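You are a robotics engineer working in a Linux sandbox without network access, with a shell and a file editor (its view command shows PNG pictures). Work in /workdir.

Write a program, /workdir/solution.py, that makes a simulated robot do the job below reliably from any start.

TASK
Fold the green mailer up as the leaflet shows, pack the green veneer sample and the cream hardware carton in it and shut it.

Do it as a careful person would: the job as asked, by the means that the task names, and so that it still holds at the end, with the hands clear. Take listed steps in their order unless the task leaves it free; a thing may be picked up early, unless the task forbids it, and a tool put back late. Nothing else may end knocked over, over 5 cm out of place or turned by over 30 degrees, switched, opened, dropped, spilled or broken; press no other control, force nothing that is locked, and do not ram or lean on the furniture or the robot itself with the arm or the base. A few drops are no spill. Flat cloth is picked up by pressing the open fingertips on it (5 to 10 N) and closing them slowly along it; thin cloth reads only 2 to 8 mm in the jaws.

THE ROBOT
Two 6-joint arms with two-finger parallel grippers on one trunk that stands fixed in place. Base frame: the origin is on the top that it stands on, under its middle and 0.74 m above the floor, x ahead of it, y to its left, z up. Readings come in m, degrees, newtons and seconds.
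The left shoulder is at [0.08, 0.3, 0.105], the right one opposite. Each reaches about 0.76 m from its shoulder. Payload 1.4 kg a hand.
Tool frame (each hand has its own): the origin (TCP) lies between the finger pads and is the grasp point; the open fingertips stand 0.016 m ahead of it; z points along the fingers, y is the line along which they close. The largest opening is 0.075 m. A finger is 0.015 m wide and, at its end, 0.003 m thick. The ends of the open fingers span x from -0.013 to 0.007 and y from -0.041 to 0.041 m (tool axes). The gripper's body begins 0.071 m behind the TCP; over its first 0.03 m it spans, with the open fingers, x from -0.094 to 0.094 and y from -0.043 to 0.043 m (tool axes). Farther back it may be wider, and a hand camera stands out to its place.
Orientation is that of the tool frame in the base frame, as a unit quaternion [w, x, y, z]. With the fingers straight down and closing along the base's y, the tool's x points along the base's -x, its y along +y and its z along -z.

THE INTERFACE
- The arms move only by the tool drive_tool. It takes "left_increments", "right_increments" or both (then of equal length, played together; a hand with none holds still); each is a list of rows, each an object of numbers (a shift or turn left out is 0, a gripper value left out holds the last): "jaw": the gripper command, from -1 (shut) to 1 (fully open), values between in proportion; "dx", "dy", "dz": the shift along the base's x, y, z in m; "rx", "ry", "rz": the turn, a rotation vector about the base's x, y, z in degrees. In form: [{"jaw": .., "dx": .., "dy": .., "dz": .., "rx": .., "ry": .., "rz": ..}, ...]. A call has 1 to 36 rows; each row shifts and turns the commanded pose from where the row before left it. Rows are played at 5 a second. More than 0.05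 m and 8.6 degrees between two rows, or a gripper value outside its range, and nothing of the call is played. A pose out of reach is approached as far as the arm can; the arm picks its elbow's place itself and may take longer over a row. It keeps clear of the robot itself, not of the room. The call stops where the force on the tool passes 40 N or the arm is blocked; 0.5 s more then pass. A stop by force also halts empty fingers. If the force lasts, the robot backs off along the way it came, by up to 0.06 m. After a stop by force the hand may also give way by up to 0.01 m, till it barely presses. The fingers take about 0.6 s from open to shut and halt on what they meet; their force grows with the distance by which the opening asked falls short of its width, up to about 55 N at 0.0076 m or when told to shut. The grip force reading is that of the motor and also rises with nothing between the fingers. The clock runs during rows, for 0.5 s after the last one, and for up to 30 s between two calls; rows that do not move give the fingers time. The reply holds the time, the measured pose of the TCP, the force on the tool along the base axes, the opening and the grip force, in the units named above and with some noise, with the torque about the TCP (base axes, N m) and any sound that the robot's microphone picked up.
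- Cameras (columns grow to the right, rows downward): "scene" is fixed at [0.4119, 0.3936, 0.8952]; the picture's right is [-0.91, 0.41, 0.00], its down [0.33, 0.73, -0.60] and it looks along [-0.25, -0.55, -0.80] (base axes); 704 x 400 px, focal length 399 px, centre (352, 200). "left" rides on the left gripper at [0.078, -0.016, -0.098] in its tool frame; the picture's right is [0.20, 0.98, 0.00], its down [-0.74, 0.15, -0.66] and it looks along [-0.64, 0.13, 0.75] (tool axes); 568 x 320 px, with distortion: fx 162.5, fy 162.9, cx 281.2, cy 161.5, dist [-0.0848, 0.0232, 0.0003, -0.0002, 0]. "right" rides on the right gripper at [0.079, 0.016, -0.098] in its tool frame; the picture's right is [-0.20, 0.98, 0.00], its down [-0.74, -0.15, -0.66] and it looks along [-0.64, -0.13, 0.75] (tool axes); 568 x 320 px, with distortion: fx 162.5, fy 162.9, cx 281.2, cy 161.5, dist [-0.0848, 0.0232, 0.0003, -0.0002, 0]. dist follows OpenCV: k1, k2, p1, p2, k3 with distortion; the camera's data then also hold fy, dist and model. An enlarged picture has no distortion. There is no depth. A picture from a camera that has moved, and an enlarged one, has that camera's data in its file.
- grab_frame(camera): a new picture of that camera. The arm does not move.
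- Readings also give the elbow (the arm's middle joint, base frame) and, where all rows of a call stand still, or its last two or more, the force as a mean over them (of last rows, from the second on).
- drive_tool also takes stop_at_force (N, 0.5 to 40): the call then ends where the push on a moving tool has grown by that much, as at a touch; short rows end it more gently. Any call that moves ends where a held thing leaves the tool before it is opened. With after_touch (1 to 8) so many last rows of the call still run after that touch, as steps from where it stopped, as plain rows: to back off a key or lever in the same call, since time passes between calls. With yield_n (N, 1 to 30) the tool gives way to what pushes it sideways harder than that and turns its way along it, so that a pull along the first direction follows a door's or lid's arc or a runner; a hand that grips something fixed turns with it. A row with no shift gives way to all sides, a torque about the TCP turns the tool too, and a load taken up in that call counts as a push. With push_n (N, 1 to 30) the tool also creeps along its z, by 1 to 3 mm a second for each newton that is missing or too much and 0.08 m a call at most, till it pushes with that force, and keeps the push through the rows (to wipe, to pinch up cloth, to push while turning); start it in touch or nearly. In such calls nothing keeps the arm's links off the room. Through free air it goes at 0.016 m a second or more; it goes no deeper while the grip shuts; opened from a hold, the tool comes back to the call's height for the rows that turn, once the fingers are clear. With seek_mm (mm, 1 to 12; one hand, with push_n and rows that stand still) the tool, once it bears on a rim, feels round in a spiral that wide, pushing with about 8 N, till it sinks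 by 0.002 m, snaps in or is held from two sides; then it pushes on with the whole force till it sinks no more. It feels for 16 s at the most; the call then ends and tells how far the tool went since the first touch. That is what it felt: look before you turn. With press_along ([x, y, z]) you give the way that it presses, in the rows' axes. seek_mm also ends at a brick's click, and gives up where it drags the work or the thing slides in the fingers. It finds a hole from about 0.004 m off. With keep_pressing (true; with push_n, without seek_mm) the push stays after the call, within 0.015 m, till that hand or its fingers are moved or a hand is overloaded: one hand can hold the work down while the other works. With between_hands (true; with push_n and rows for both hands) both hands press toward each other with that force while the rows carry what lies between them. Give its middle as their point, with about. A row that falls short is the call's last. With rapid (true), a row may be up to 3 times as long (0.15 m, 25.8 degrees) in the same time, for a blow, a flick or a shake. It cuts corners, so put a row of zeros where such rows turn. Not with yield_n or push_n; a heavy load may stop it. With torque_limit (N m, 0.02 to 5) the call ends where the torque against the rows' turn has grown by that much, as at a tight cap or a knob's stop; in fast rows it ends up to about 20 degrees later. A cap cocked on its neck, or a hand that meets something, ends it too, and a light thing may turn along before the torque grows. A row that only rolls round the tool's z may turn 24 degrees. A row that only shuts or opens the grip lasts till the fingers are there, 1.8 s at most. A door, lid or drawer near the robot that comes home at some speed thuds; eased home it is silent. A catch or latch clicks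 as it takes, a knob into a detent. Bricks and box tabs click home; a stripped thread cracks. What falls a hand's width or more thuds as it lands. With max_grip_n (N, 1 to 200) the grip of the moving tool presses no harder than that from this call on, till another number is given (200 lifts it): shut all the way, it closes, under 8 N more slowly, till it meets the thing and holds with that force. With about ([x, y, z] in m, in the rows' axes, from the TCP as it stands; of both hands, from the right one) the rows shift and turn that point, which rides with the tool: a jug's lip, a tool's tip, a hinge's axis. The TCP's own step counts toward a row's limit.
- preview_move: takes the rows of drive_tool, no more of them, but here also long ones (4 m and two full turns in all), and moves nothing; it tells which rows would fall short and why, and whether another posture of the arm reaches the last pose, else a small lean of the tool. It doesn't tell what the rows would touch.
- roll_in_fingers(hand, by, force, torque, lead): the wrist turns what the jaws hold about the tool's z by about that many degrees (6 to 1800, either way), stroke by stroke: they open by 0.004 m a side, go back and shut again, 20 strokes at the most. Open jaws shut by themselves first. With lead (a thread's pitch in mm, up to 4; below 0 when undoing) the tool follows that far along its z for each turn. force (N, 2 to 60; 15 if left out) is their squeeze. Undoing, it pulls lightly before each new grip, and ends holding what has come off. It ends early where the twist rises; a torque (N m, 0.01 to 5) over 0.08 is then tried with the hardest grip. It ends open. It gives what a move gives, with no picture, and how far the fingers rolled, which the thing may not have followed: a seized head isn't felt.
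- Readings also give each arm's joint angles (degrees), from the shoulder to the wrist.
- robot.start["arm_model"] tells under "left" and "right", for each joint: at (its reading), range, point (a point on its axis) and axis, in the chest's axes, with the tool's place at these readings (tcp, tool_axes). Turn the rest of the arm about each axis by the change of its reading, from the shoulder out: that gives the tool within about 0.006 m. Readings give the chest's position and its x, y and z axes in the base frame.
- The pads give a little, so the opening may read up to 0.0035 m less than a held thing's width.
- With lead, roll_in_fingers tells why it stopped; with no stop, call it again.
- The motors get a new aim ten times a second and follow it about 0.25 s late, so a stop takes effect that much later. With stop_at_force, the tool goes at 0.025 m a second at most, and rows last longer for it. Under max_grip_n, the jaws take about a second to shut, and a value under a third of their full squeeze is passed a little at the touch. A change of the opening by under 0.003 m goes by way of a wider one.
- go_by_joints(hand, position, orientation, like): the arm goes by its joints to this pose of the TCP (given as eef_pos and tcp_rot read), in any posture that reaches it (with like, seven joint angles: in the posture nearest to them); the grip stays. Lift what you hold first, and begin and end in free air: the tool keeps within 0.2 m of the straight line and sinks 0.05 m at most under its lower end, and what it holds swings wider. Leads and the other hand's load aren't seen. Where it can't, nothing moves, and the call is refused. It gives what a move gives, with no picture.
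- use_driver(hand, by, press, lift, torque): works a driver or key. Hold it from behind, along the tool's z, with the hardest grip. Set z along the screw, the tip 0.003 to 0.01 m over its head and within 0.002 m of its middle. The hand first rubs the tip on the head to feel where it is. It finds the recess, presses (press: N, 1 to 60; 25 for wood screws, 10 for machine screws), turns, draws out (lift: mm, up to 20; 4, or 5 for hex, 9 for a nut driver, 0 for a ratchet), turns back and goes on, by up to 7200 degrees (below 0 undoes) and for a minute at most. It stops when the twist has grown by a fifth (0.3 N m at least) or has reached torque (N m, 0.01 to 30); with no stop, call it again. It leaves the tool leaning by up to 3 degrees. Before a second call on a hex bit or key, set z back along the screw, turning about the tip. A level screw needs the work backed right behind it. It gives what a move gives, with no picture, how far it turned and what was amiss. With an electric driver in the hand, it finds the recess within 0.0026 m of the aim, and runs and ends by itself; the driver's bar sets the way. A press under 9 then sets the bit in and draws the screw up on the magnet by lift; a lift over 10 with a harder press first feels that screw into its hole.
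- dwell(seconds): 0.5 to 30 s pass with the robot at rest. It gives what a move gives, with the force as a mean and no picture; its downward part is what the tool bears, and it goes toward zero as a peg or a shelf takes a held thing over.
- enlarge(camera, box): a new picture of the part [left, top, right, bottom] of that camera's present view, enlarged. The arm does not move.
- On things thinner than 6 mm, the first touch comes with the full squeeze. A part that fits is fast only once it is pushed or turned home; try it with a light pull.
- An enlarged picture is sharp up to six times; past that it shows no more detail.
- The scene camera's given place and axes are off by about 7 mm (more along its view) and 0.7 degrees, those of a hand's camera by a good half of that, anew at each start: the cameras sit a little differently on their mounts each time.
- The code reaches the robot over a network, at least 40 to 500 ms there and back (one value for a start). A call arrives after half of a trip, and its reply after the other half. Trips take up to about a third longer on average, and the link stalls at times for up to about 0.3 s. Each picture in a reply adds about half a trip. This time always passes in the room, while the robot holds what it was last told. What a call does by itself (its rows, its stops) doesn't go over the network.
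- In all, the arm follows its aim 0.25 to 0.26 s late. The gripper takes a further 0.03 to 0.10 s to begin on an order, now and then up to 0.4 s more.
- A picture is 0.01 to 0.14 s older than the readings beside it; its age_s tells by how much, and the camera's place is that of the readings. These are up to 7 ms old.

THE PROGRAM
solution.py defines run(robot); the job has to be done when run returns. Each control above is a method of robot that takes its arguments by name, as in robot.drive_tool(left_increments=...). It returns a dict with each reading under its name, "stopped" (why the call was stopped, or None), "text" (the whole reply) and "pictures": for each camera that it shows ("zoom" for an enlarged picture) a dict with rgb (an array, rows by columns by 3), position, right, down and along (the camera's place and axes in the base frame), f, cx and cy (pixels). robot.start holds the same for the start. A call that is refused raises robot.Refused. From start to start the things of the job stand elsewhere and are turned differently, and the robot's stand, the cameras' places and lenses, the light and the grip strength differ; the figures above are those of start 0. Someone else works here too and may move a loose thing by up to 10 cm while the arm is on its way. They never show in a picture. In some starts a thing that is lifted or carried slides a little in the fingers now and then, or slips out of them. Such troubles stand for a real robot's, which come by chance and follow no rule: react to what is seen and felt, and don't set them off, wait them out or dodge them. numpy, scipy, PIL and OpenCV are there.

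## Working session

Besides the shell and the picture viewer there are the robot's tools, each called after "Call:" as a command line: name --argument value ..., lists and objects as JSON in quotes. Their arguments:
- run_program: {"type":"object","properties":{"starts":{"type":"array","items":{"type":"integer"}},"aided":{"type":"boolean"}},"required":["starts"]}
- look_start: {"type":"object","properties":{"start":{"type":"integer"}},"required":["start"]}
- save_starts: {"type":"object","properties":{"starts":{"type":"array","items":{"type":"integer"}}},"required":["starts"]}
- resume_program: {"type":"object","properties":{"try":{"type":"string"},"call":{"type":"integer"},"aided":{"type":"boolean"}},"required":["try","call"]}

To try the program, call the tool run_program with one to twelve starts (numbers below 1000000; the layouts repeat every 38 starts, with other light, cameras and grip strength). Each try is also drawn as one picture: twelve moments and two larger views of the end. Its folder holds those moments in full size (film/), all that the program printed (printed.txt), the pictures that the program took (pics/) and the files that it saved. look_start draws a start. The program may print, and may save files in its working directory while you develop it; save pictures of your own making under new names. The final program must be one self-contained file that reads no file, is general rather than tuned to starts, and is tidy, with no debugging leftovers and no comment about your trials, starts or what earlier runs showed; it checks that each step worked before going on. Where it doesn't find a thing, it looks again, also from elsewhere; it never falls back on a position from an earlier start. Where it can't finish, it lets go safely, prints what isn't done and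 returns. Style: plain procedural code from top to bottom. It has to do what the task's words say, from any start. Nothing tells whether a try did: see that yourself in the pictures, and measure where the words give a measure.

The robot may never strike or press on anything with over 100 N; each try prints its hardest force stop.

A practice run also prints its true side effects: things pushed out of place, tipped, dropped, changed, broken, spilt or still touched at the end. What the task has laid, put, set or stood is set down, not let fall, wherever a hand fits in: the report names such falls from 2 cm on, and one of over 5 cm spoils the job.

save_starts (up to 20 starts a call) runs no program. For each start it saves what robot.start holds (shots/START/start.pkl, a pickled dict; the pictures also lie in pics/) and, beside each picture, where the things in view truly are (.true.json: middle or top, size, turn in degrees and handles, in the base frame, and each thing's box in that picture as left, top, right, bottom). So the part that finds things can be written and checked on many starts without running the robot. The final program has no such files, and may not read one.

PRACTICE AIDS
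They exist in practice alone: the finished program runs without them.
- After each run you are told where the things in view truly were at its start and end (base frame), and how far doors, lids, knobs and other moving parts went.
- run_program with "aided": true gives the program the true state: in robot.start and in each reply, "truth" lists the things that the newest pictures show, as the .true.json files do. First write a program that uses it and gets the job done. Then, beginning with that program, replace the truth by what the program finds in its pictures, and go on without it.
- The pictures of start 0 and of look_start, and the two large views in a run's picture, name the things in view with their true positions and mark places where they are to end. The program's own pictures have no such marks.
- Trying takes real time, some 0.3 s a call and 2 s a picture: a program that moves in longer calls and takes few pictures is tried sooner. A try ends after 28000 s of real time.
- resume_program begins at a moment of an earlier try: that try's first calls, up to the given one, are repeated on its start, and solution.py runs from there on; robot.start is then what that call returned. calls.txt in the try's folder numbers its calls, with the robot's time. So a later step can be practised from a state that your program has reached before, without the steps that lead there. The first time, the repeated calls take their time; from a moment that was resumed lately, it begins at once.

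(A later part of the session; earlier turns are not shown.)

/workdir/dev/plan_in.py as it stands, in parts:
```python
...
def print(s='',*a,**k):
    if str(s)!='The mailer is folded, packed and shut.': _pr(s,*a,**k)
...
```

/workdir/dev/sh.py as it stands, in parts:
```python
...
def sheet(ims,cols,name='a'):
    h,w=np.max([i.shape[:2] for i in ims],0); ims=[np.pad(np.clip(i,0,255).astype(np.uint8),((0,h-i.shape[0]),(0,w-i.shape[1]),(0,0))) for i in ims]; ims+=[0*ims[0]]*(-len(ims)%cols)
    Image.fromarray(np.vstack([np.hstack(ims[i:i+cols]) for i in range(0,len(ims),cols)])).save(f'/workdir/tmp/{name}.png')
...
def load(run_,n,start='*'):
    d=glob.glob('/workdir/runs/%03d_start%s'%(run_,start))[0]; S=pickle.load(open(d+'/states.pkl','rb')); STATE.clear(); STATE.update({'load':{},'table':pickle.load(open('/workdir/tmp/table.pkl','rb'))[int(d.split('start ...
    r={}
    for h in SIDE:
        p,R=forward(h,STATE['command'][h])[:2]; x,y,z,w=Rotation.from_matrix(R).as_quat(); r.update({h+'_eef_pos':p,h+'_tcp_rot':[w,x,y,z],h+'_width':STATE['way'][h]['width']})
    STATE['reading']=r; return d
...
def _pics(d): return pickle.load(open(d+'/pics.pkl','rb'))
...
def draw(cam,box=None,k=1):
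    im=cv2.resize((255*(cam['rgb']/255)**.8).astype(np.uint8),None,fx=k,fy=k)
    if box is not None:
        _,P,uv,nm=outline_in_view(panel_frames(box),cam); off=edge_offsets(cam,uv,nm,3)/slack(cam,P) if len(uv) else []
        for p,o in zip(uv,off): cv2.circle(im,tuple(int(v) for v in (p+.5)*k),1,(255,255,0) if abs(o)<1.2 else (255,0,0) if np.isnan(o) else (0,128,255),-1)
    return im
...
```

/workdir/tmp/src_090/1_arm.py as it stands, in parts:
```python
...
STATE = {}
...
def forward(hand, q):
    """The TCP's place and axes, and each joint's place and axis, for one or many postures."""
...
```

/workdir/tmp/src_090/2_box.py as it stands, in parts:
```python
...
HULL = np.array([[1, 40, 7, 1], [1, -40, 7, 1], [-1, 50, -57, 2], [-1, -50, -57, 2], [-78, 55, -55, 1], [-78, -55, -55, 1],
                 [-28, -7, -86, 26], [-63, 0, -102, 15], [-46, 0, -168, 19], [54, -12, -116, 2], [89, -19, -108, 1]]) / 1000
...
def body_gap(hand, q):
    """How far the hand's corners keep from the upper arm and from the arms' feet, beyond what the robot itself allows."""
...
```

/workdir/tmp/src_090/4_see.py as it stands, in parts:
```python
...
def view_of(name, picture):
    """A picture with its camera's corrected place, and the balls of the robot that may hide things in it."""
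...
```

```bash
cd /workdir && cat src/2_box.py | sed -n 60,146p; cat dev/sh.py; sed -n 55,62p runs/090_start28/calls.txt | cut -c1-200
```

```text
    return frames


def beyond_outline(name, points):
    return (points[..., :2] @ PANELS[name]['normals'].T - PANELS[name]['limits']).max(-1)


def card_distance(frames, points, names=NAMES):
    distance = np.inf
    for name in names:
        flat = (points - frames[name][1]) @ frames[name][0]
        distance = np.minimum(distance, np.hypot(np.maximum(beyond_outline(name, flat), 0), flat[..., 2] - CARD / 2))
    return distance - CARD / 2


def ball_gap(balls, others):
    """The least gap between each set of balls and the others."""
    c, o = balls[..., :3], np.swapaxes(others, -1, -2)
    squares = (c * c).sum(-1)[..., None] - 2 * c @ o[..., :3, :] + (o[..., :3, :] ** 2).sum(-2, keepdims=True)
    return (np.sqrt(np.maximum(squares, 0)) - balls[..., 3:] - o[..., 3:, :]).min((-1, -2), initial=1)


def seen_from(name, points):
    """The points along the leaflet's or the table's front edge, behind that edge and above the table."""
    x, y, yaw = STATE[name]
    return np.moveaxis((points - [x, y, 0]) @ rot(Z, yaw), -1, 0)


def leaflet_distance(points):
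    """The distance to the leaflet, to the wall behind it and to what stands beside the table."""
    (a, b, z), (aside, behind, _) = seen_from('leaflet', points), seen_from('table', points)
    beyond = np.array([z * cos(63) - b * sin(63), abs(a) - 0.21, z - 0.265])
    leaflet = np.hypot(np.maximum(beyond[::2].max(0), 0), np.maximum(beyond[1], 0)) + np.minimum(beyond.max(0), 0)
    return np.min([leaflet, 0.73 - behind, 0.77 - abs(aside)], 0)


def on_table(points):
    """How far the points lie within the table's top."""
    aside, behind, _ = seen_from('table', points)
    return np.min([0.54 - abs(aside), behind, 0.68 - behind], 0)


def item_points(name):
    return lattice([-0.4, -0.13, 0.13, 0.4], [-0.27, 0.27], [0.2]) * ITEMS[name]


def item_balls():
    """Balls that cover the items that lie on the table."""
    return np.vstack([np.zeros((0, 4))] + [with_radii(put(item_points(name), pose), [0.018] * 8) for name, pose in STATE['items'].items()])


def body_gap(hand, q):
    """How far the hand's corners keep from the upper arm and from the arms' feet, beyond what the robot itself allows."""
    p, R, places, axes = forward(hand, q)
    motor = places[..., 4:5, :] + 0.067 * SIDE[hand] * axes[..., 4:5, :]
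    corners = np.concatenate([p[..., None, :] + HULL[:, :3] * [1, SIDE[hand], 1] @ np.swapaxes(R, -1, -2), motor], -2)
    radii = np.r_[HULL[:, 3], 0.017]
    upper = with_radii(np.linspace(places[..., 1, :], places[..., 2, :], 6, axis=-2)[..., :5, :], [0.063, 0.06, 0.055, 0.045, 0.04])
    beyond = np.maximum(abs(np.where(Y, abs(corners), corners) - [0.06, 0.3, 0]) - [0.062, 0.127, 0.08], 0)
    return np.minimum(ball_gap(with_radii(corners, radii), upper), (np.linalg.norm(beyond, axis=-1) - radii).min(-1))


def arm_gaps(hand, q, width, box=None, other=None):
    """The gaps between the arm and itself, the post, the things, and if given the mailer's panels and the other arm."""
    balls = arm_balls(hand, q, width)
    c, r = balls[..., :3], balls[..., 3]
    ahead = ((c[..., 11, :] - foot_of(hand)) * rot(Z, -SIDE[hand] * q[..., 0])[..., 0]).sum(-1)
    gaps = [body_gap(hand, q), ahead - 0.04,
            ball_gap(np.delete(balls, 15, -2), np.vstack([POST, item_balls(), [*foot_of(OTHER[hand]), 0.1]])),
            (c[..., 2] - r)[..., 10:].min(-1), np.delete(leaflet_distance(c) - r, [15, 16], -1).min(-1) - 0.008]
    if box is not None:
        frames = panel_frames(box)
        if hand in STATE['load']:
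            p, R = true_forward(hand, q)[:2]
            balls = np.concatenate([balls, with_radii(p[..., None, :] + STATE['load'][hand] @ np.swapaxes(R, -1, -2), [0.022] * 8)], -2)
            c, r = balls[..., :3], balls[..., 3]
        gaps += [np.delete(card_distance(frames, c, [name]) - r, 15, -1).min(-1) for name in NAMES]
        gaps.append(np.delete(c[..., 2] - r, 15, -1).min(-1) - 0.012)
    if other is not None:
        gaps.append(ball_gap(balls, other) - 0.005)
    return np.stack(gaps, -1)


def arm_room(hand, q, width, box=None, other=None):
    return arm_gaps(hand, q, width, box, other).min(-1)


"""offline shell: exec this, then boot(n)"""
import os; os.environ['OMP_NUM_THREADS']=os.environ['OPENBLAS_NUM_THREADS']='1'
import sys,glob,time,pickle,json
from PIL import Image
sys.path.insert(0,'/workdir/dev'); from mock import Mock
for _f in sorted(glob.glob('/workdir/src/*.py')): exec(compile(open(_f).read(),_f,'exec'))
np.set_printoptions(precision=3,suppress=True,linewidth=170)
def boot(n):
    g=globals(); g['N']=n
    if 'OUT' not in g: exec(open('/workdir/dev/plan_in.py').read(),g)
    g['do_job']=g['find_mailer']; STATE.clear(); run(Mock(n))
def sheet(ims,cols,name='a'):
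    h,w=np.max([i.shape[:2] for i in ims],0); ims=[np.pad(np.clip(i,0,255).astype(np.uint8),((0,h-i.shape[0]),(0,w-i.shape[1]),(0,0))) for i in ims]; ims+=[0*ims[0]]*(-len(ims)%cols)
    Image.fromarray(np.vstack([np.hstack(ims[i:i+cols]) for i in range(0,len(ims),cols)])).save(f'/workdir/tmp/{name}.png')
def why(h,ways,pose):
    L=[]
    for i,w in enumerate(at_pose(ways,pose)):
        q=true_inverse(h,w['p'],w['R']); B=arm_balls(h,q,w['width'])
        for qq in (q,postures(h,[w])[0]): m=np.minimum(qq-JOINT_LOW,JOINT_HIGH-qq); L.append((m.min(),'J%d'%(m.argmin()+1),i))
        for a,b,n,k in ((B[:15],B[15:20],'own',10),(B,POST,'post',0),(B[:15],np.array([[*foot_of(h)[:2],.03,.045]]),'foot',0),(B,item_balls(),'item',0)): L.append((1000*ball_gap(a,b)+k,n,i))
        L+=[(1000*(B[10:,2]-B[10:,3]).min(),'table',i),(1000*(leaflet_distance(B[:,:3])-B[:,3]).min()-8,'leaf',i)]
    seen={}
    for v,n,i in sorted(L): seen.setdefault(n,'%d%s@%d'%(v,n,i))
    return ' '.join(list(seen.values())[:3])
def gapwhy(hand,ways,ow,pose,**k):
    a,b=[arm_balls(h,postures(h,at_pose([backed_off(w,0) for w in p],pose)),0) for h,p in((hand,ways),(OTHER[hand],ow))]
    d=np.linalg.norm(a[:,:,None,None,:3]-b[...,:3],axis=-1)-a[:,:,None,None,3]-b[...,3]; l=np.vstack([a,b]); c=(card_distance(panel_frames(lying_at(pose,dict(STATE['box'],**k))),l[...,:3])-l[...,3]); c[:,:16]=1
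    return 'gap%d w%db%d-w%db%d'%(1000*d.min()+20,*np.unravel_index(d.argmin(),d.shape))+' card%d w%db%d'%(1000*c.min()+10,*np.unravel_index(c.argmin(),c.shape))
def diag(jobs,helps,top=2,**k):
    for hand,side,ways in jobs:
        P=PLACES; r=room_at(hand,ways,P); r[r>0]=np.minimum(r[r>0],2*mailer_room(P[r>0])); L=[]
        for hold in HOLDS:
            if hold[0]!=hand: ow=helps(hold,side); b=room_at(hold[0],hold_path(hold,easy_wall())[:3:2]+ow,P,r); L.append((b.max(),(b>5).sum(),hold,b.argmax()))
        for v,n,hold,i in sorted(L)[::-1][:top]:
            ow=helps(hold,side)
            print(hand[0],'alone%d'%r.max(),*(('%.0f n%d'%(v,n),hold[1:],P[i],why(hand,ways,P[i]),'/',why(hold[0],hold_path(hold,easy_wall())[:3:2]+ow,P[i]),gapwhy(hand,ways,ow,P[i],**k)) if v>0 else '-'))
            if v<=0: break
from functools import lru_cache
def seg(a,b,d=4): a,b=np.array(a,float),np.array(b,float); return np.linspace(a,b,max(2,int(np.linalg.norm(b-a)/d)+1))
@lru_cache(99)
def cloud(w,s=-1):
    """balls in the tool frame, mm"""
    P=[]
    for z in (16,13,10,6,2,-2,-6,-10,-15,-20,-25,-30,-35,-40,-45,-50,-57):
        x0=np.interp(-z,[-16,0,20,37,47,51],[-4,-19,-38,-55,-75,-95]); t=np.interp(-z,[-16,0,12,20,35,50,58],[3,4.5,7,10,16,22,24])
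        for sg in(1,-1):
            for y in ((w/2+t,) if w<3 else (w/2,w/2+t)): P.append(seg((x0,sg*y,z),(8,sg*y,z),5 if z>-12 else 9))
    for z in(-58,-72,-86):
        c=[(-96,-44,z),(8,-44,z),(8,44,z),(-96,44,z)]
        for a,b in zip(c,c[1:]+c[:1]): P.append(seg(a,b,9))
    P=np.vstack(P); P=np.c_[P,0*P[:,0]]
    B=[(-44,0,-100,29),(-44,0,-125,29),(-80,0,-95,18),(-44,0,-166,42),(85,-16*s,-108,17)]+[(*p,5) for p in seg((-15,0,-122),(70,-16*s,-112),10)]
    return np.vstack([P,B])/1000
def pts(way,s=-1):
    c=cloud(round(way['width']*1000),s); return way['p']+c[:,:3]@way['R'].T,c[:,3]
def gaps(way,box,s=-1,names=NAMES):
    P,r=pts(way,s); F=panel_frames(box); d={n:1000*(card_distance(F,P,[n])-r).min() for n in names}; d['table']=1000*(P[:,2]-r).min(); return d
def near(way,lim=8,s=-1,**ang): return ' '.join('%s:%d'%(k,v) for k,v in gaps(way,dict(FLAT,**ang),s).items() if v<lim)
def load(run_,n,start='*'):
    d=glob.glob('/workdir/runs/%03d_start%s'%(run_,start))[0]; S=pickle.load(open(d+'/states.pkl','rb')); STATE.clear(); STATE.update({'load':{},'table':pickle.load(open('/workdir/tmp/table.pkl','rb'))[int(d.split('start')[1])%38],**pickle.loads(S[n])[0]})
    r={}
    for h in SIDE:
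        p,R=forward(h,STATE['command'][h])[:2]; x,y,z,w=Rotation.from_matrix(R).as_quat(); r.update({h+'_eef_pos':p,h+'_tcp_rot':[w,x,y,z],h+'_width':STATE['way'][h]['width']})
    STATE['reading']=r; return d
TN={'front':'front wall','back':'back wall','lid':'lid','tuck':'tuck flap'}
for t_,s_ in (('+','right'),('-','left')): TN.update({'outer'+t_:s_+' outer wall','top'+t_:s_+' wall top','inner'+t_:s_+' inner wall','front ear'+t_:s_+' front ear','back ear'+t_:s_+' back ear','wing'+t_:s_+' lid wing'})
@lru_cache(4)
def _pics(d): return pickle.load(open(d+'/pics.pkl','rb'))
def pic(run_,n,start='*'):
    """the camera of picture-call n, and the true box in the program's frame"""
    d=load(run_,n-1,start); p=[p for p in _pics(d) if p[0]==n][0]; STATE['reading']=p[3]; T=p[4]; cam=view_of(p[1],p[2])
    if 'green mailer' not in T: return cam,None
    o=pickle.loads(pickle.load(open(d+'/states.pkl','rb'))[n-1])[1]; m=T['green mailer']; xy=rot(Z,o[2])[:2,:2]@m['centre'][:2]+o[:2]
    return cam,dict(FLAT,x=xy[0],y=xy[1],yaw=m['yaw']+o[2],**{k:T['green mailer '+t]['now'] for k,t in TN.items() if 'green mailer '+t in T})
def draw(cam,box=None,k=1):
    im=cv2.resize((255*(cam['rgb']/255)**.8).astype(np.uint8),None,fx=k,fy=k)
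    if box is not None:
        _,P,uv,nm=outline_in_view(panel_frames(box),cam); off=edge_offsets(cam,uv,nm,3)/slack(cam,P) if len(uv) else []
        for p,o in zip(uv,off): cv2.circle(im,tuple(int(v) for v in (p+.5)*k),1,(255,255,0) if abs(o)<1.2 else (255,0,0) if np.isnan(o) else (0,128,255),-1)
    return im
def fail(n): STATE.clear(); STATE.update(pickle.load(open('/workdir/tmp/fail%d.pkl'%n,'rb')))
55 139.3 s drive_tool
56 139.5 s grab_frame
57 139.7 s enlarge
58 142.7 s drive_tool
59 149.3 s drive_tool
60 150.1 s go_by_joints
61 151.0 s go_by_joints
62 151.1 s enlarge
```

View /workdir/runs/090_start28/t61.png

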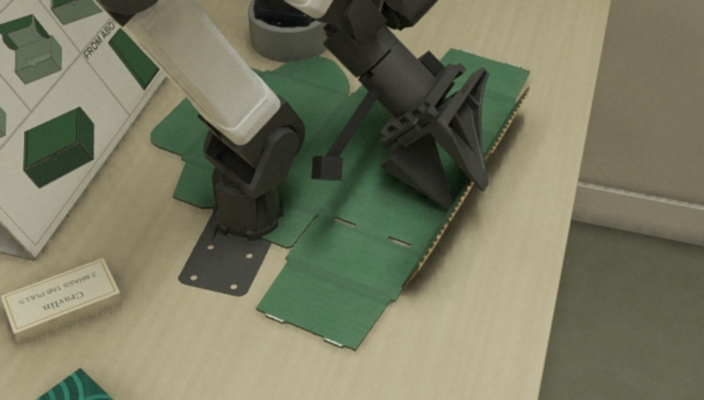

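```bash
cd /workdir && sed -n 1,30p src/2_box.py; cat dev/real.py dev/stop.py; cat > tmp/q.py <<'E'
exec(open('/workdir/dev/sh.py').read())
for n in (58,59,60,61,64,65,66,67,68,69,70,74,75,76):
    try: load(90,n,28)
    except Exception as e: continue
    q=STATE['command']['right']; p,R,pl,ax=forward('right',q)
    c=p+HULL[:,:3]*[1,-1,1]@R.T
    print(n,q.round(0),body_gap('right',q).round(4), (c-pl[1]).round(3)[np.argmin(np.linalg.norm(c-pl[1],axis=1))],STATE['way']['right']['width'])
E
python3 tmp/q.py; grep -h "robot's body" runs/08[0-9]*/log.txt runs/090*/log.txt | wc -l;  grep -l "robot's body" runs/0[789][0-9]*/log.txt
```

```text
# ---------------------------------------------------------------- the mailer and what stands round it

CARD = 0.003
ITEMS = {'veneer sample': np.array([0.12, 0.052, 0.016]), 'hardware carton': np.array([0.095, 0.048, 0.017])}
POST = np.array([[min(0, 0.015 - 0.3 * z), 0, z, 0.052 if z < 0.1 else 0.04] for z in np.arange(0.02, 0.9, 0.03)])
HULL = np.array([[1, 40, 7, 1], [1, -40, 7, 1], [-1, 50, -57, 2], [-1, -50, -57, 2], [-78, 55, -55, 1], [-78, -55, -55, 1],
                 [-28, -7, -86, 26], [-63, 0, -102, 15], [-46, 0, -168, 19], [54, -12, -116, 2], [89, -19, -108, 1]]) / 1000


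def make_panels():
    """The flat blank: for each panel its parent, a point on its hinge, the hinge's axis and its outline."""
    def strip(u, v0, v1):
        return [(-u, v0), (u, v0), (u, v1), (-u, v1)]
    tuck = [(-82, 227), (82, 227), (82, 260.3), (79.2, 270.8), (71.5, 278.5), (61, 281.3),
            (-61, 281.3), (-71.5, 278.5), (-79.2, 270.8), (-82, 260.3)]
    ear = [(95.2, 59.6), (143.5, 59.6), (147, 63.2), (147, 99.6), (122, 113.4), (95.2, 115.2)]
    wing = [(87.3, 120.3), (95.6, 121.4), (102, 124), (111, 130), (121, 140.3), (129.5, 152),
            (138, 166.3), (138, 201.8), (87.3, 220.2)]
    table = [('base', None, (0, 0), (1, 0), strip(98.3, -56.5, 56.5)),
             ('front', 'base', (0, -56.5), (-1, 0), strip(95.2, -117.3, -56.5)),
             ('back', 'base', (0, 56.5), (1, 0), strip(95.2, 56.5, 117.5)),
             ('lid', 'back', (0, 117.5), (1, 0), strip(87.3, 117.5, 227)),
             ('tuck', 'lid', (0, 227), (1, 0), tuck)]
    for s, tag in ((1, '+'), (-1, '-')):
        for name, parent, outline in (
                ('outer', 'base', [(98.3, -57.6), (159.7, -57.6), (159.7, 57.6), (98.3, 57.6)]),
                ('top', 'outer' + tag, [(159.7, -53.6), (166.2, -53.6), (166.2, 53.6), (159.7, 53.6)]),
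                ('inner', 'top' + tag, [(166.2, -53.3), (224.8, -50.6), (224.8, 50.6), (166.2, 53.3)]),
                ('front ear', 'front', [(u, -v) for u, v in ear[::-1]]),
                ('back ear', 'back', ear), ('wing', 'lid', wing)):
# ---- development overlay
import pickle,traceback,time
from PIL import Image
np.set_printoptions(precision=3,suppress=True,linewidth=170)
DBG=dict(tt={},T={},pics=[],n=0,states={},off=np.zeros(3),old=dict(FLAT),v=0,cpu=time.time())
def log(*a):
    if 'f' not in DBG: DBG['f']=open('log.txt','w')
    print(*a,file=DBG['f']); DBG['f'].flush()
TN={'front':'front wall','back':'back wall','lid':'lid','tuck':'tuck flap'}
for t_,s_ in (('+','right'),('-','left')): TN.update({'outer'+t_:s_+' outer wall','top'+t_:s_+' wall top','inner'+t_:s_+' inner wall','front ear'+t_:s_+' front ear','back ear'+t_:s_+' back ear','wing'+t_:s_+' lid wing'})
IN={'veneer sample':'green veneer sample','hardware carton':'cream hardware carton'}
SH=lambda n:''.join(w[0] for w in n.split())+n[-1] if n[-1] in '+-' else n[0].upper()
def tbox(T=None):
    T=T or DBG['T']; m=T['green mailer']
    return dict(FLAT,x=m['centre'][0],y=m['centre'][1],yaw=m['yaw'],**{n:T['green mailer '+t]['now'] for n,t in TN.items() if 'green mailer '+t in T})
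def mine(pose):
    "true pose -> the program's frame"
    o=DBG['off']; return rot(Z,o[2])@(np.array(pose)*[1,1,0])+o+pose[2]*Z
def tpose(n='green mailer'): m=DBG['T'][n]; return np.r_[m['centre'][:2],m['yaw']]
def tstate():
    if 'green mailer' not in DBG['T']: return ''
    b=tbox(); old=DBG['old']; ch=[n for n in NAMES[1:] if abs(b[n]-old[n])>2.4]; old.update({n:b[n] for n in ch}); t=DBG['T']['green mailer']['tilt']
    return ('tilt%d '%t if t>1 else '')+' '.join('%s=%.0f'%(SH(n),b[n]) for n in ch)
def est():
    if 'green mailer' not in DBG['T']: return 'M%.0f,%.0f,%.0f '%tuple(wrapped(box_pose())*[100,100,1])+' '.join('%s%.0f'%(SH(n),STATE['box'][n]) for n in NAMES[1:] if abs(STATE['box'][n]-DBG['old'][n])>5)+(DBG['old'].update(STATE['box']) or '')
    b=tbox(); e=wrapped(box_pose()-mine(tpose()))
    return 'M%.0f,%.0f,%.0f '%tuple(tpose()*[100,100,1])+('STALE ' if DBG.get('stale') else '')+'e%.0f,%.0f,%.0f '%tuple(np.round(e*[1000,1000,1])+0)+tstate()+''.join(' ~%s%.0f'%(SH(n),STATE['box'][n]) for n in NAMES[1:] if abs(STATE['box'][n]-b[n])>(4 if n in DBG.get('uns',()) else 12))
def pause(s): STATE['reading']=STATE['robot'].dwell(seconds=s)
def keep(): DBG['states'][DBG['n']]=pickle.dumps(({k:v for k,v in STATE.items() if k not in('robot','reading','camera','sightings')},DBG['off'],DBG['old']))
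class Spy:
    def __init__(s,r): s.r=r; s.start=r.start; s.Refused=r.Refused; s.upd(r.start)
    def upd(s,r):
        L=r.get('truth') or []
        for x in L: DBG['T'][x['name']]=x
        if L: DBG['stale']='green mailer' not in [x['name'] for x in L] and (DBG.get('stale') or not r.get('pictures'))
    def __getattr__(s,n):
        def f(**k):
            keep(); t0=time.time(); r=getattr(s.r,n)(**k); DBG['tt'][n[:5]]=DBG['tt'].get(n[:5],0)+np.array([1,time.time()-t0]); s.upd(r); DBG['n']+=1
            ex=[l for l in r.get('text','').split('\n') if l and not re.match('time|left_|right_|chest|left joints|right joints|stops so far',l)]
            if ex and n in('drive_tool','dwell'): log('  !',DBG['n'],re.sub(r'\(the readings are.*one|; the commanded pose.*one|, approached as far as the arm can: row \d+','',' | '.join(ex))[:230])
            for c,p in (r.get('pictures') or {}).items(): DBG['pics'].append((DBG['n'],k.get('camera'),p,{a:b for a,b in STATE['reading'].items() if a not in('pictures','truth')},dict(DBG['T']),[f.name for f in traceback.extract_stack()][-6:]))
            return r
        return f
def say(tag,h=None):
    s=''
    if h:
        w=STATE['way'][h]; p,R=true_forward(h,joints(h))[:2]; B=rot(Z,STATE['box']['yaw']); r=STATE['reading']
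        s='%s%sF%sw%.0f'%(h[0],np.round(1000*(p+R@w['at']-w['p']-w['R']@w['at'])@B).astype(int),np.round(np.array(r[h+'_contact_force'])@B).astype(int),1000*opening(h))
    log('  .%d'%DBG['n'],tag,s,tstate())
def shot(name,cam=None): Image.fromarray((snap(cam) if cam else close_up()[0])['rgb'].astype(np.uint8)).save(name+'.png')
def wrap(name,before=None,after=None):
    old=globals()[name]
    def f(*a,**k):
        if before: before(*a,**k)
        try: r=old(*a,**k)
        except Trouble as e:
            if not hasattr(e,'seen'): e.seen=1; log('TROUBLE#%d'%DBG['n'],str(e)[:60],'>'.join(f.name for f in traceback.extract_tb(e.__traceback__) if f.name!='f'))
            raise
        if after: after(r,*a,**k)
        return r
    f.__name__=name; globals()[name]=f
def _cal(r,h,n):
    if 'green mailer' in DBG['T']:
        t=tpose(); d=wrapped(box_pose()-t)[2]; DBG['off']=np.r_[(box_pose()-rot(Z,d)@t)[:2],d]
    log(' cal#%d'%DBG['n'],h[0],len(STATE['sightings']),'off',np.round(DBG['off']*[1000,1000,1],1))
wrap('calibrate',after=_cal)
wrap('measure',after=lambda r,c,u=():(DBG.update(uns=u),log(' l#%d'%DBG['n'],c[0]['name'][0],'%.2f'%r,est())))
for n_ in 'raise_front_wall raise_back_wall overfold_back_wall fold_ear raise_flap roll_first_wall roll_second_wall seat_wall fold_wing lay_lid shut_lid put_in'.split(): wrap(n_,lambda n,*a,k=n_:log('>#%d'%DBG['n'],k,n if n[-1] in'+-' else ''))
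wrap('best_place',after=lambda r,*a,**k:log(' plan %s%.0f(%.0f,%.0f,%.0f)'%(r[0][0][0],r[3],*wrapped(r[2])*[100,100,1]),*r[1][1:]))
wrap('drag',lambda s,a,g:log(' drag%d(%.0f,%.0f)'%(1000*s[0][2],*100*(g-a)[:2])))
wrap('look'); wrap('do_job'); wrap('put_aside'); wrap('see_packed',after=lambda r,*a:log(' in',STATE['packed']))
wrap('locate',after=lambda r,n,h=None:log(' loc#%d'%DBG['n'],n[0],np.round(STATE['items'][n]*[100,100,1]),*(['e',np.round(wrapped(2*(STATE['items'][n]-mine(tpose(IN[n]))))*[500,500,.5])] if IN[n] in DBG['T'] else [])))
wrap('move_item',after=lambda r,n,h,*a:log(' moved#%d'%DBG['n'],n[0],h[0]))
def _mv(r,paths,*a,**k):
    f=[f for f in traceback.extract_stack() if f.name not in('f','_mv','move_hands','move','visit','hold_wall')][-1]
    say(f.name[:2]+str(f.lineno)[-3:],list(paths)[0])
wrap('move_hands',after=_mv)
_run=run
def run(robot):
    try:
        if 'RES' in globals():
            s,DBG['off'],DBG['old']=pickle.loads(RES); STATE.update(s,robot=Spy(robot),reading=robot.start,sightings=[]); DBG['n']=RES_N
            if type(robot).__name__=='Mock':
                for h in SIDE: robot.P[h]=forward(h,STATE['command'][h])[:2]
            pause(0.5); STATE['camera']={n:snap(n) for n in('scene','left','right')}; main()
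        else: _run(Spy(robot))
    except SystemExit: pass
    except Exception: log('\n'.join(l[:140] for l in traceback.format_exc().split('\n') if not re.match(r'\s*[~^]',l))[-260:])
    finally:
        log('END#%d t%.0f real%.0f'%(DBG['n'],STATE['reading']['time'],time.time()-DBG['cpu']),*([' '.join('%s%.0f'%(SH(n),tbox()[n]) for n in NAMES[1:])] if 'green mailer' in DBG['T'] else []))
        log('cpu%.0f'%time.process_time(),*['%s %d:%d'%(k,*v) for k,v in DBG['tt'].items()]); keep(); pickle.dump(DBG['pics'],open('pics.pkl','wb')); pickle.dump(DBG['states'],open('states.pkl','wb'))
wrap('in_order',after=lambda r,*a:STATE.update(order=r))
wrap('straighten_wing',lambda n:log('>#%d'%DBG['n'],'straighten',n))
wrap('lift_free',lambda:log(' LIFT FREE'))
_fh=free_hands
def free_hands():
    try: shot('t%d'%DBG['n'])
    except IndexError: shot('t%d'%DBG['n'],'scene')
    log(' state',tstate()); DBG['tr']=DBG.get('tr',0)+1
    if DBG['tr']>=globals().get('MAXT',6): raise SystemExit
    _fh()
58 [ 21.   1. 115.  69.  87. -64.] 0.1104 [0.164 0.052 0.033] 0.0736742282881209
59 [ 21.   1. 115.  69.  87. -64.] 0.1104 [0.164 0.052 0.033] 0.0736742282881209
60 [ 60. -26. 161.  22. 136. -34.] 0.0197 [0.084 0.01  0.003] 0.0532
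61 [ 60. -26. 161.  22. 136. -34.] 0.0197 [0.084 0.01  0.003] 0.0532
64 [ 60. -26. 160.  22. 137. -35.] 0.0204 [0.085 0.01  0.005] 0.0526
65 [ 60. -26. 160.  22. 137. -35.] 0.0204 [0.085 0.01  0.005] 0.0526
66 [ 70. -31. 152.  45. 140. -22.] 0.0098 [ 0.061 -0.022  0.035] 0.0726
67 [ 70. -30. 152.  45. 140. -22.] 0.0104 [ 0.062 -0.022  0.035] 0.0726
68 [ 70. -30. 152.  45. 140. -22.] 0.0104 [ 0.062 -0.022  0.035] 0.0726
69 [ 71. -31. 151.  46. 140. -21.] 0.0095 [ 0.061 -0.019  0.038] 0.0726
70 [ 71. -31. 151.  46. 140. -21.] 0.0095 [ 0.061 -0.019  0.038] 0.0726
74 [ 71. -31. 151.  45. 139. -22.] 0.0103 [ 0.062 -0.019  0.038] 0.0726
75 [ 72. -31. 150.  47. 140. -20.] 0.0089 [ 0.061 -0.016  0.041] 0.0726
76 [ 72. -31. 150.  47. 140. -20.] 0.0093 [ 0.061 -0.016  0.041] 0.0726
7
runs/074_start0/log.txt
runs/074_start1/log.txt
runs/074_start23/log.txt
runs/078_start23/log.txt
runs/083_start19/log.txt
runs/090_start28/log.txt
```

```bash
cd /workdir && ./lt 90 16 | cut -c1-2500; ./lt 90 75 | cut -c1-2500; grep -n "def wing_path" -A22 src/5_folds.py; sed -n '/^def lid_path/,$p' src/5_folds.py
```

```text
16: drag17(-6,0) E#67 THE LOAD HAS SLIPPED OUT OF THE JAWS #78rafrwa #88rafrwa #94rafrwa #103rafrwa #153rabawa #168foeaf- #188foeab- l#193 l 0.63 l#196 l 0.69 #202foeaf+ #215foeab+ #221raflo+ #235raflo- #258rofiwao- l#278 r 0.56 l#281 r 0.50 l#284 r 0.63 ! 306 heard: click, click #311rosewao+ ! 329 heard: click, click #333sewao+ #339sewao- #357puin E#405 THE LOAD HAS SLIPPED OUT OF THE JAWS #423puin #510puin #537fowiw- #548fowiw- #556fowiw- #564fowiw- #572fowiw- E#580 THE WING- PANEL IS NOT FOLDED ! 584 right hand out of reach (row 7: the arm would meet the E#586 A MOVE WAS CUT SHORT ! 587 right hand out of reach (row 3: the arm would meet the E#589 A MOVE WAS CUT SHORT END#589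 t1346 real2194
75: #83rafrwa drag3(4,-4) #88rafrwa #97rafrwa #108rafrwa #149rabawa #165ovbawa ! 189 stopped in row 11 (left hand): the arm was blocked (ha E#191 A MOVE WAS CUT SHORT #200ovbawa #209foeaf- #227foeab- #249foeaf+ #269foeab+ #288raflo- #320raflo+ #345rofiwao+ ! 384 heard: click, click #389stw- #402rosewao- ! 413 heard: click, click #419sewao- #431sewao+ #448puin #475puin #497fowiw+ #524fowiw- #549lali #572shli #586shli #597shli #608shli #619shli E#630 THE LID PANEL IS NOT FOLDED END#638 t1423 real2462
119:def wing_path():
120-    """A stroke at the + wing's edge breaks its crease; a second one brings it round, and the jaws nip it flat on the lid."""
121-    first = [(150, 84, 120), (128, 78, 110), (128, 54, 110)] + [(119, 20, 110, (-1.5, -3, 0))] * 2
122-    second = [(155, 35, 120), (140, 84, 120), (117, 80, 116), (114, 35, 116, (-1.3, -2.7, 0))]
123-    nip = [(101, 22, 124, (-2.7, -1.3, 0))] * 2 + [(102, 24, 128, -2 * X, 54)] * 6 + [(80, 26, 130, -3 * X, 52), (63, 33, 132, -2 * X, 42)]
124-    nip += [(65, 56, 132)] * 5 + [(65, 40, 132, 0 * X, 34), (130, 40, 132, 0 * X, 34)]
125-    return [at_wing(*numbers, lean=22) for numbers in first + second] + [at_wing(*numbers) for numbers in nip]
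126-
127-
128-def ear_hold(wall, ear, width=0, press=0):
129-    """The grip on the back wall's + ear."""
130-    way = on_panel(grip(0.124, 0.09, -147, 1, width), 'back ear+', **{'back': wall, 'back ear+': ear})
131-    return dict(way, force=-press * Z, at=(PANELS['back']['hinge'] + 0.09 * X - way['p']) @ way['R'])
132-
133-
134-def both_ears(width=0, press=0):
135-    """The grip across both + ears, which keeps the front and the back wall upright."""
136-    return step([0.096 + width / 8, 0.015, 0.021], tool_axes(Y - Z, -Z), width, 0, -press * Z, 0.012)
137-
138-
139-def ear_path_up(wall, top):
140-    """The jaws take the back wall's + ear, bring the wall to the top angle and open again."""
141-    wall = max(wall, 47)
def lid_path(lid):
    """The fingers go behind the straight tuck flap and stroke the lid down, which keeps the mailer from tipping."""
    down = [(a, r, 1) for a, r in ((0, 154), (15, 143), (30, 133), (45, 126), (60, 122), (75, 120), (90, 120), (90, 120)) if a > lid - 15]
    stages = [(down[0][0] - 14, 177, 0), (down[0][0] - 13, 160, 0)] + down + [(70, 122, 0), (50, 128, 0), (28, 145, 0)]
    return [dict(in_front(58 - r * sin(a) + 5 * cos(a), 62.5 + r * cos(a) + 5 * sin(a), -max(a, 0) / 6,
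                          push * (sin(a) - cos(a)), -push * (sin(a) + cos(a))), alone=True) for a, r, push in stages]


def backer(push=0):
    return step([0, 0.062, 0.042], leaning(35, 20, 0), 0, 0, -push * Y, 0.015)


def backing_path():
    return [backed_off(backer(), 0.06, unit(Y + 3 * Z)), backer()]


def on_tuck(lid, tuck, lever, push, along=0):
    """The fingertips on the tuck flap, that far from its hinge (mm), pushing square to it and along it."""
    a, b = lid + 90, lid + tuck + 90
    v = 56.5 + 109.5 * cos(a) + lever * cos(b) + 4.5 * sin(b)
    z = 62.5 + 109.5 * sin(a) + lever * sin(b) - 4.5 * cos(b)
    return in_front(v, z, -10 - tuck / 7, -push * sin(b) - along * cos(b), push * cos(b) - along * sin(b), 18)


def crease_path():
    """The fingers bend the tuck flap over the front wall, slip round its edge and push that up and in."""
    return [on_tuck(88, 0, 44, 2, 1), on_tuck(88, 20, 44, 4.5, 1.5), on_tuck(88, 45, 45, 4.7)] + [
        in_front(v, z, -6, push, 0, 18) for v, z, push in (
            (-92, 10, 3.3), (-84, 12, 4.7), (-74, 32, 4.7), (-68, 62, 4.2), (-60, 76, 4), (-48, 78, 4), (-40, 78, 4),
            (-75, 78, 0), (-105, 85, 0))]


def tuck_path(lid, tuck):
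    """The fingers push the creased tuck flap in over the front wall and take it down."""
    return [backed_off(on_tuck(lid, tuck, 38, 0), 0.025, unit(Z - Y))] + [on_tuck(*numbers) for numbers in (
        (lid, tuck, 38, 0), (lid + 4, 80, 38, 1.5), (56, 95, 38, 2.5), (55, 106, 38, 3.3), (56, 114, 38, 4), (61, 114, 38, 4), (68, 110, 38, 3.5, -1))]


def shut_path():
    return [in_front(*numbers, out=18) for numbers in ((-72, 72, -25), (-70, 125, -20), (-34, 125, -15), (-38, 95, -15, 0, -4),
                                                       (-42, 64, -15, 0, -8), (-42, 66, -15), (-42, 120, -15))]
```

```bash
cd /workdir && ./lt 90 16 520-590 | cut -c1-3000; echo; ./lt 90 75 495-632 | cut -c1-3500; ls runs/090_start16/*.png runs/090_start75/*.png; sed -n 105,118p src/5_folds.py
```

```text
l#520 l 0.84 M27,-4,-79 e1,-3,1; loc#523 h [-14 17 55] e [0 1 0]; .525 mo118 l[-1 -1 2]F[0 1 0]w48; .526 mo123 l[0 2 -3]F[-1 0 -2]w48; .527 ri099 l[0 1 -3]F[0 0 -2]w48; l#530 l 0.87 M27,-4,-79 e1,-1,1; .531 mo128 l[-1 -1 2]F[1 0 1]w48; .532 mo138 l[-2 0 -4]F[0 -1 -1]w63; moved#532 h l; l#535 l 0.85 M27,-4,-79 e1,-1,1; in ['veneer sample', 'hardware carton']; >#537 fold_wing wing-; plan l13(24,-4,-79) 1 125; .540 ta676 r[0 0 1]F[-1 0 1]w2; .541 fo003 r[0 -6 0]F[1 0 9]w2; .544 fo004 l[6 6 5]F[1 0 0]w2 w-=9; .545 fo006 l[2 1 -1]F[1 0 1]w34 B=87 w-=24; l#548 l 0.89 M27,-4,-78 e1,0,0; >#548 fold_wing wing-; plan l13(25,-4,-79) 1 125; .549 fo003 r[0 -6 0]F[-1 0 9]w2; .552 fo004 l[5 2 3]F[1 0 0]w2 w-=7; .553 fo006 l[3 1 0]F[0 1 0]w34 w-=20; l#556 l 0.91 M27,-4,-78 e-1,-3,0 B=84 ~w-35; >#556 fold_wing wing-; plan l13(25,-4,-79) 1 125; .557 fo003 r[0 -6 0]F[0 0 9]w2; .560 fo004 l[6 6 4]F[-1 -1 -1]w2 L=7 w-=9; .561 fo006 l[2 0 0]F[0 1 0]w34 w-=24; l#564 l 0.89 M28,-4,-79 e1,-1,1 L=4; >#564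 fold_wing wing-; plan l12(25,-4,-79) 1 125; .565 fo003 r[1 -6 0]F[0 -1 10]w2; .568 fo004 l[6 3 3]F[0 -1 0]w2 L=7 w-=8; .569 fo006 l[2 0 -2]F[1 0 0]w34 w-=22; l#572 l 0.94 M28,-4,-79 e1,-1,0 L=3; >#572 fold_wing wing-; plan l13(25,-4,-79) 1 125; .573 fo003 r[1 -5 0]F[0 0 9]w2; .576 fo004 l[7 4 4]F[1 1 0]w2 L=7 w-=8; .577 fo006 l[3 2 0]F[2 1 1]w34 w-=22; l#580 l 0.90 M28,-4,-79 e1,-1,0 L=3 ~w-35; TROUBLE#580 the wing- panel is not folded do_job>fold; state; ! 584 right hand out of reach (row 7: the arm would meet the other arm; short by 0.017 m and 0.0 degrees); TROUBLE#586 a move was cut short move_hands>play; ! 587 right hand out of reach (row 3: the arm would meet the other arm; short by 0.021 m and 0.0 degrees); TROUBLE#589 a move was cut short move_hands>play; END#589 t1346 real2194 F88 B84 L3 T0 o+90 t+86 i+94 fe+90 be+89 w+0 o-90 t-86 i-94 fe-90 be-89 w-22; cpu169 go_by 88:92 drive 326:1690 grab_ 107:133 enlar 57:68 dwell 11:18

>#497 fold_wing wing+; plan r13(26,-1,-114) -1 125; .500 ta676 l[-1 0 3]F[-1 1 1]w2; .501 br703 l[4 6 4]F[1 1 2]w2; l#509 r 0.89 M24,-2,-115 e-1,0,0; .511 br703 l[4 6 4]F[1 1 1]w2; l#514 r 0.90 M25,-2,-115 e-3,1,0; .515 fo003 l[2 5 2]F[1 2 12]w2; .518 fo004 r[0 1 0]F[1 0 0]w6 w+=172; .519 fo006 r[-2 0 1]F[-1 -1 1]w34 w+=92; l#524 r 0.81 M25,-2,-115 e-3,0,1; >#524 fold_wing wing-; plan l13(32,-10,-60) 1 100; .526 br703 l[-1 2 4]F[0 1 0]w2; l#529 r 0.85 M31,-10,-60 e-1,3,0; .531 br703 l[0 6 3]F[-1 1 1]w2; l#534 r 0.92 M31,-10,-58 e-2,2,0; .535 re660 l[-1 1 -3]F[0 1 0]w40; l#539 r 0.90 M31,-10,-58 e-1,1,0; .541 ta676 r[-1 1 3]F[0 -2 1]w2; .542 fo003 r[-1 0 2]F[1 -1 11]w2; .545 fo004 l[2 3 3]F[-2 0 -1]w6 L=7 w-=172; .546 fo006 l[2 0 1]F[1 -1 0]w34 w-=92; l#549 l 0.90 M31,-10,-58 e-3,-1,0 L=2; >#549 lay_lid; plan r13(24,-7,-84) -1 125; .550 re660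 r[-1 0 -1]F[-1 0 -1]w40; l#556 l 0.88 M31,-10,-58 e-2,0,0; .558 ta676 l[-2 2 -1]F[-2 -1 1]w2; .559 br703 l[1 4 -1]F[1 0 0]w2; l#562 r 0.87 M24,-8,-83 e-2,3,0; .563 re660 l[-2 0 -3]F[1 -1 0]w40; l#566 r 0.86 M24,-8,-83 e-1,3,0; .569 la020 r[0 0 0]F[-1 -1 0]w0 B=91 L=43; l#572 r 0.85 M23,-8,-88 e-5,1,1 ~T6; >#572 shut_lid; .574 sh037 r[1 2 2]F[0 0 1]w0 L=84; .576 sh038 l[-1 1 0]F[0 1 0]w0; .580 sh039 r[-2 -2 -2]F[0 0 1]w0 F=91 L=54 T=73; .581 sh040 l[-2 -1 0]F[-2 -2 -1]w0; l#586 r 0.85 M23,-8,-82 e-1,1,0 T=67; >#586 shut_lid; .589 sh037 r[-2 1 0]F[-1 0 1]w0; .591 sh038 l[-2 2 -2]F[1 0 1]w0; .593 sh039 r[1 -3 -2]F[0 -2 0]w0 B=84 L=37 T=77; .594 sh040 l[-1 -1 0]F[-2 -2 -1]w0; l#597 r 0.71 M25,-7,-81 e1,0,0 L=29 T=56 ~L21 ~T67; >#597 shut_lid; .600 sh037 r[0 2 3]F[-1 0 0]w0 L=41; .602 sh038 l[-2 2 -2]F[1 1 0]w0; .604 sh039 r[2 -3 -4]F[1 -1 -1]w0 L=38 T=72; .605 sh040 l[-1 0 0]F[0 0 -1]w0; l#608 r 0.79 M25,-7,-80 e0,2,0 L=41 T=64 ~L34; >#608 shut_lid; .611 sh037 r[-1 2 1]F[0 0 1]w0 L=46; .613 sh038 l[-1 3 -1]F[0 1 2]w0; .615 sh039 r[3 -5 -5]F[0 -1 0]w0 L=39 T=83; .616 sh040 l[-2 1 0]F[0 0 -1]w0; l#619 r 0.79 M26,-7,-78 e0,1,0 L=41 T=58 ~L36; >#619 shut_lid; .622 sh037 r[0 2 1]F[0 0 1]w0; .624 sh038 l[0 1 1]F[1 0 0]w0; .626 sh039 r[4 -5 -4]F[0 -1 -1]w0 L=38 T=78; .627 sh040 l[-1 0 1]F[-1 -2 -1]w0; l#630 r 0.86 M27,-6,-69 e4,1,1 L=61 T=66 ~L56; TROUBLE#630 the lid panel is not folded do_job>fold; state
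runs/090_start16/film.png
runs/090_start16/t405.png
runs/090_start16/t580.png
runs/090_start16/t67.png
runs/090_start75/film.png
runs/090_start75/t191.png
runs/090_start75/t630.png
    tips = [(128, 98, 16, 0), (131, 82, 16, 0), (132, 58, 24, 30), (124, 40, 30, 60), (103, 31, 35, 90), (82, 32, 36, 120)]
    return [sweep(tips, (43, 3, -113), (52, -22, -126), 2.3)]


def at_wing(u, v, z, push=(0, 0, 0), width=0, lean=0):
    return step(np.array([u, v, z]) / 1000, leaning(50, lean, 0), width / 1000, 1, push, 0.02)


def wing_back_path():
    """The fingers push the bent + wing back, out of the side flap's way."""
    return [at_wing(160, 25, 150), at_wing(127, 28, 114), at_wing(127, 48, 114)] + [at_wing(125, 75, 114, 2 * Y)] * 3 + [
        at_wing(127, 35, 114), at_wing(160, 25, 150)]
```

```bash
cd /workdir && cat > tmp/q.py <<'E'
exec(open('/workdir/dev/sh.py').read())
ims=[np.array(Image.open(f'/workdir/runs/090_start{a}.png').convert('RGB')) for a in ('16/t580','75/t630')]
for st,ns in ((16,(554,555,556)),(75,(584,585,586))):
    d=load(90,ns[0],st)
    for p in _pics(d):
        if p[0] in ns and (p[1]!='scene' or st==75): print(st,p[0],p[1]); ims.append(draw(view_of(p[1],p[2])))
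    print(STATE['error'])
sheet(ims[:6],2)
E
python3 tmp/q.py
```

```text
16 555 left
{'left': array([ 1.105,  0.363,  0.199,  1.088,  0.272, -2.436,  0.   ,  0.001, -0.002,  0.328, -0.011,  0.033, -0.012,  0.003, -0.   , -0.109, -1.208]), 'right': array([ 0.   , -0.181,  1.607,  7.862, -2.576, -0.961,  0.003,  0.001,  0.002,  0.117, -0.007, -0.033,  0.012, -0.003, -0.005, -0.171, -0.652])}
75 585 right
75 586 scene
{'left': array([ 0.14 , -0.196, -0.47 , -2.283,  0.835,  0.893, -0.001,  0.007,  0.003,  0.073, -0.162, -0.135, -0.001, -0.   , -0.001,  0.061, -0.809]), 'right': array([ 0.026,  0.627,  0.7  , -3.158, -0.214, -1.015,  0.006,  0.001, -0.002, -0.177, -0.272, -0.022,  0.001,  0.   ,  0.003, -0.034, -1.435])}
```

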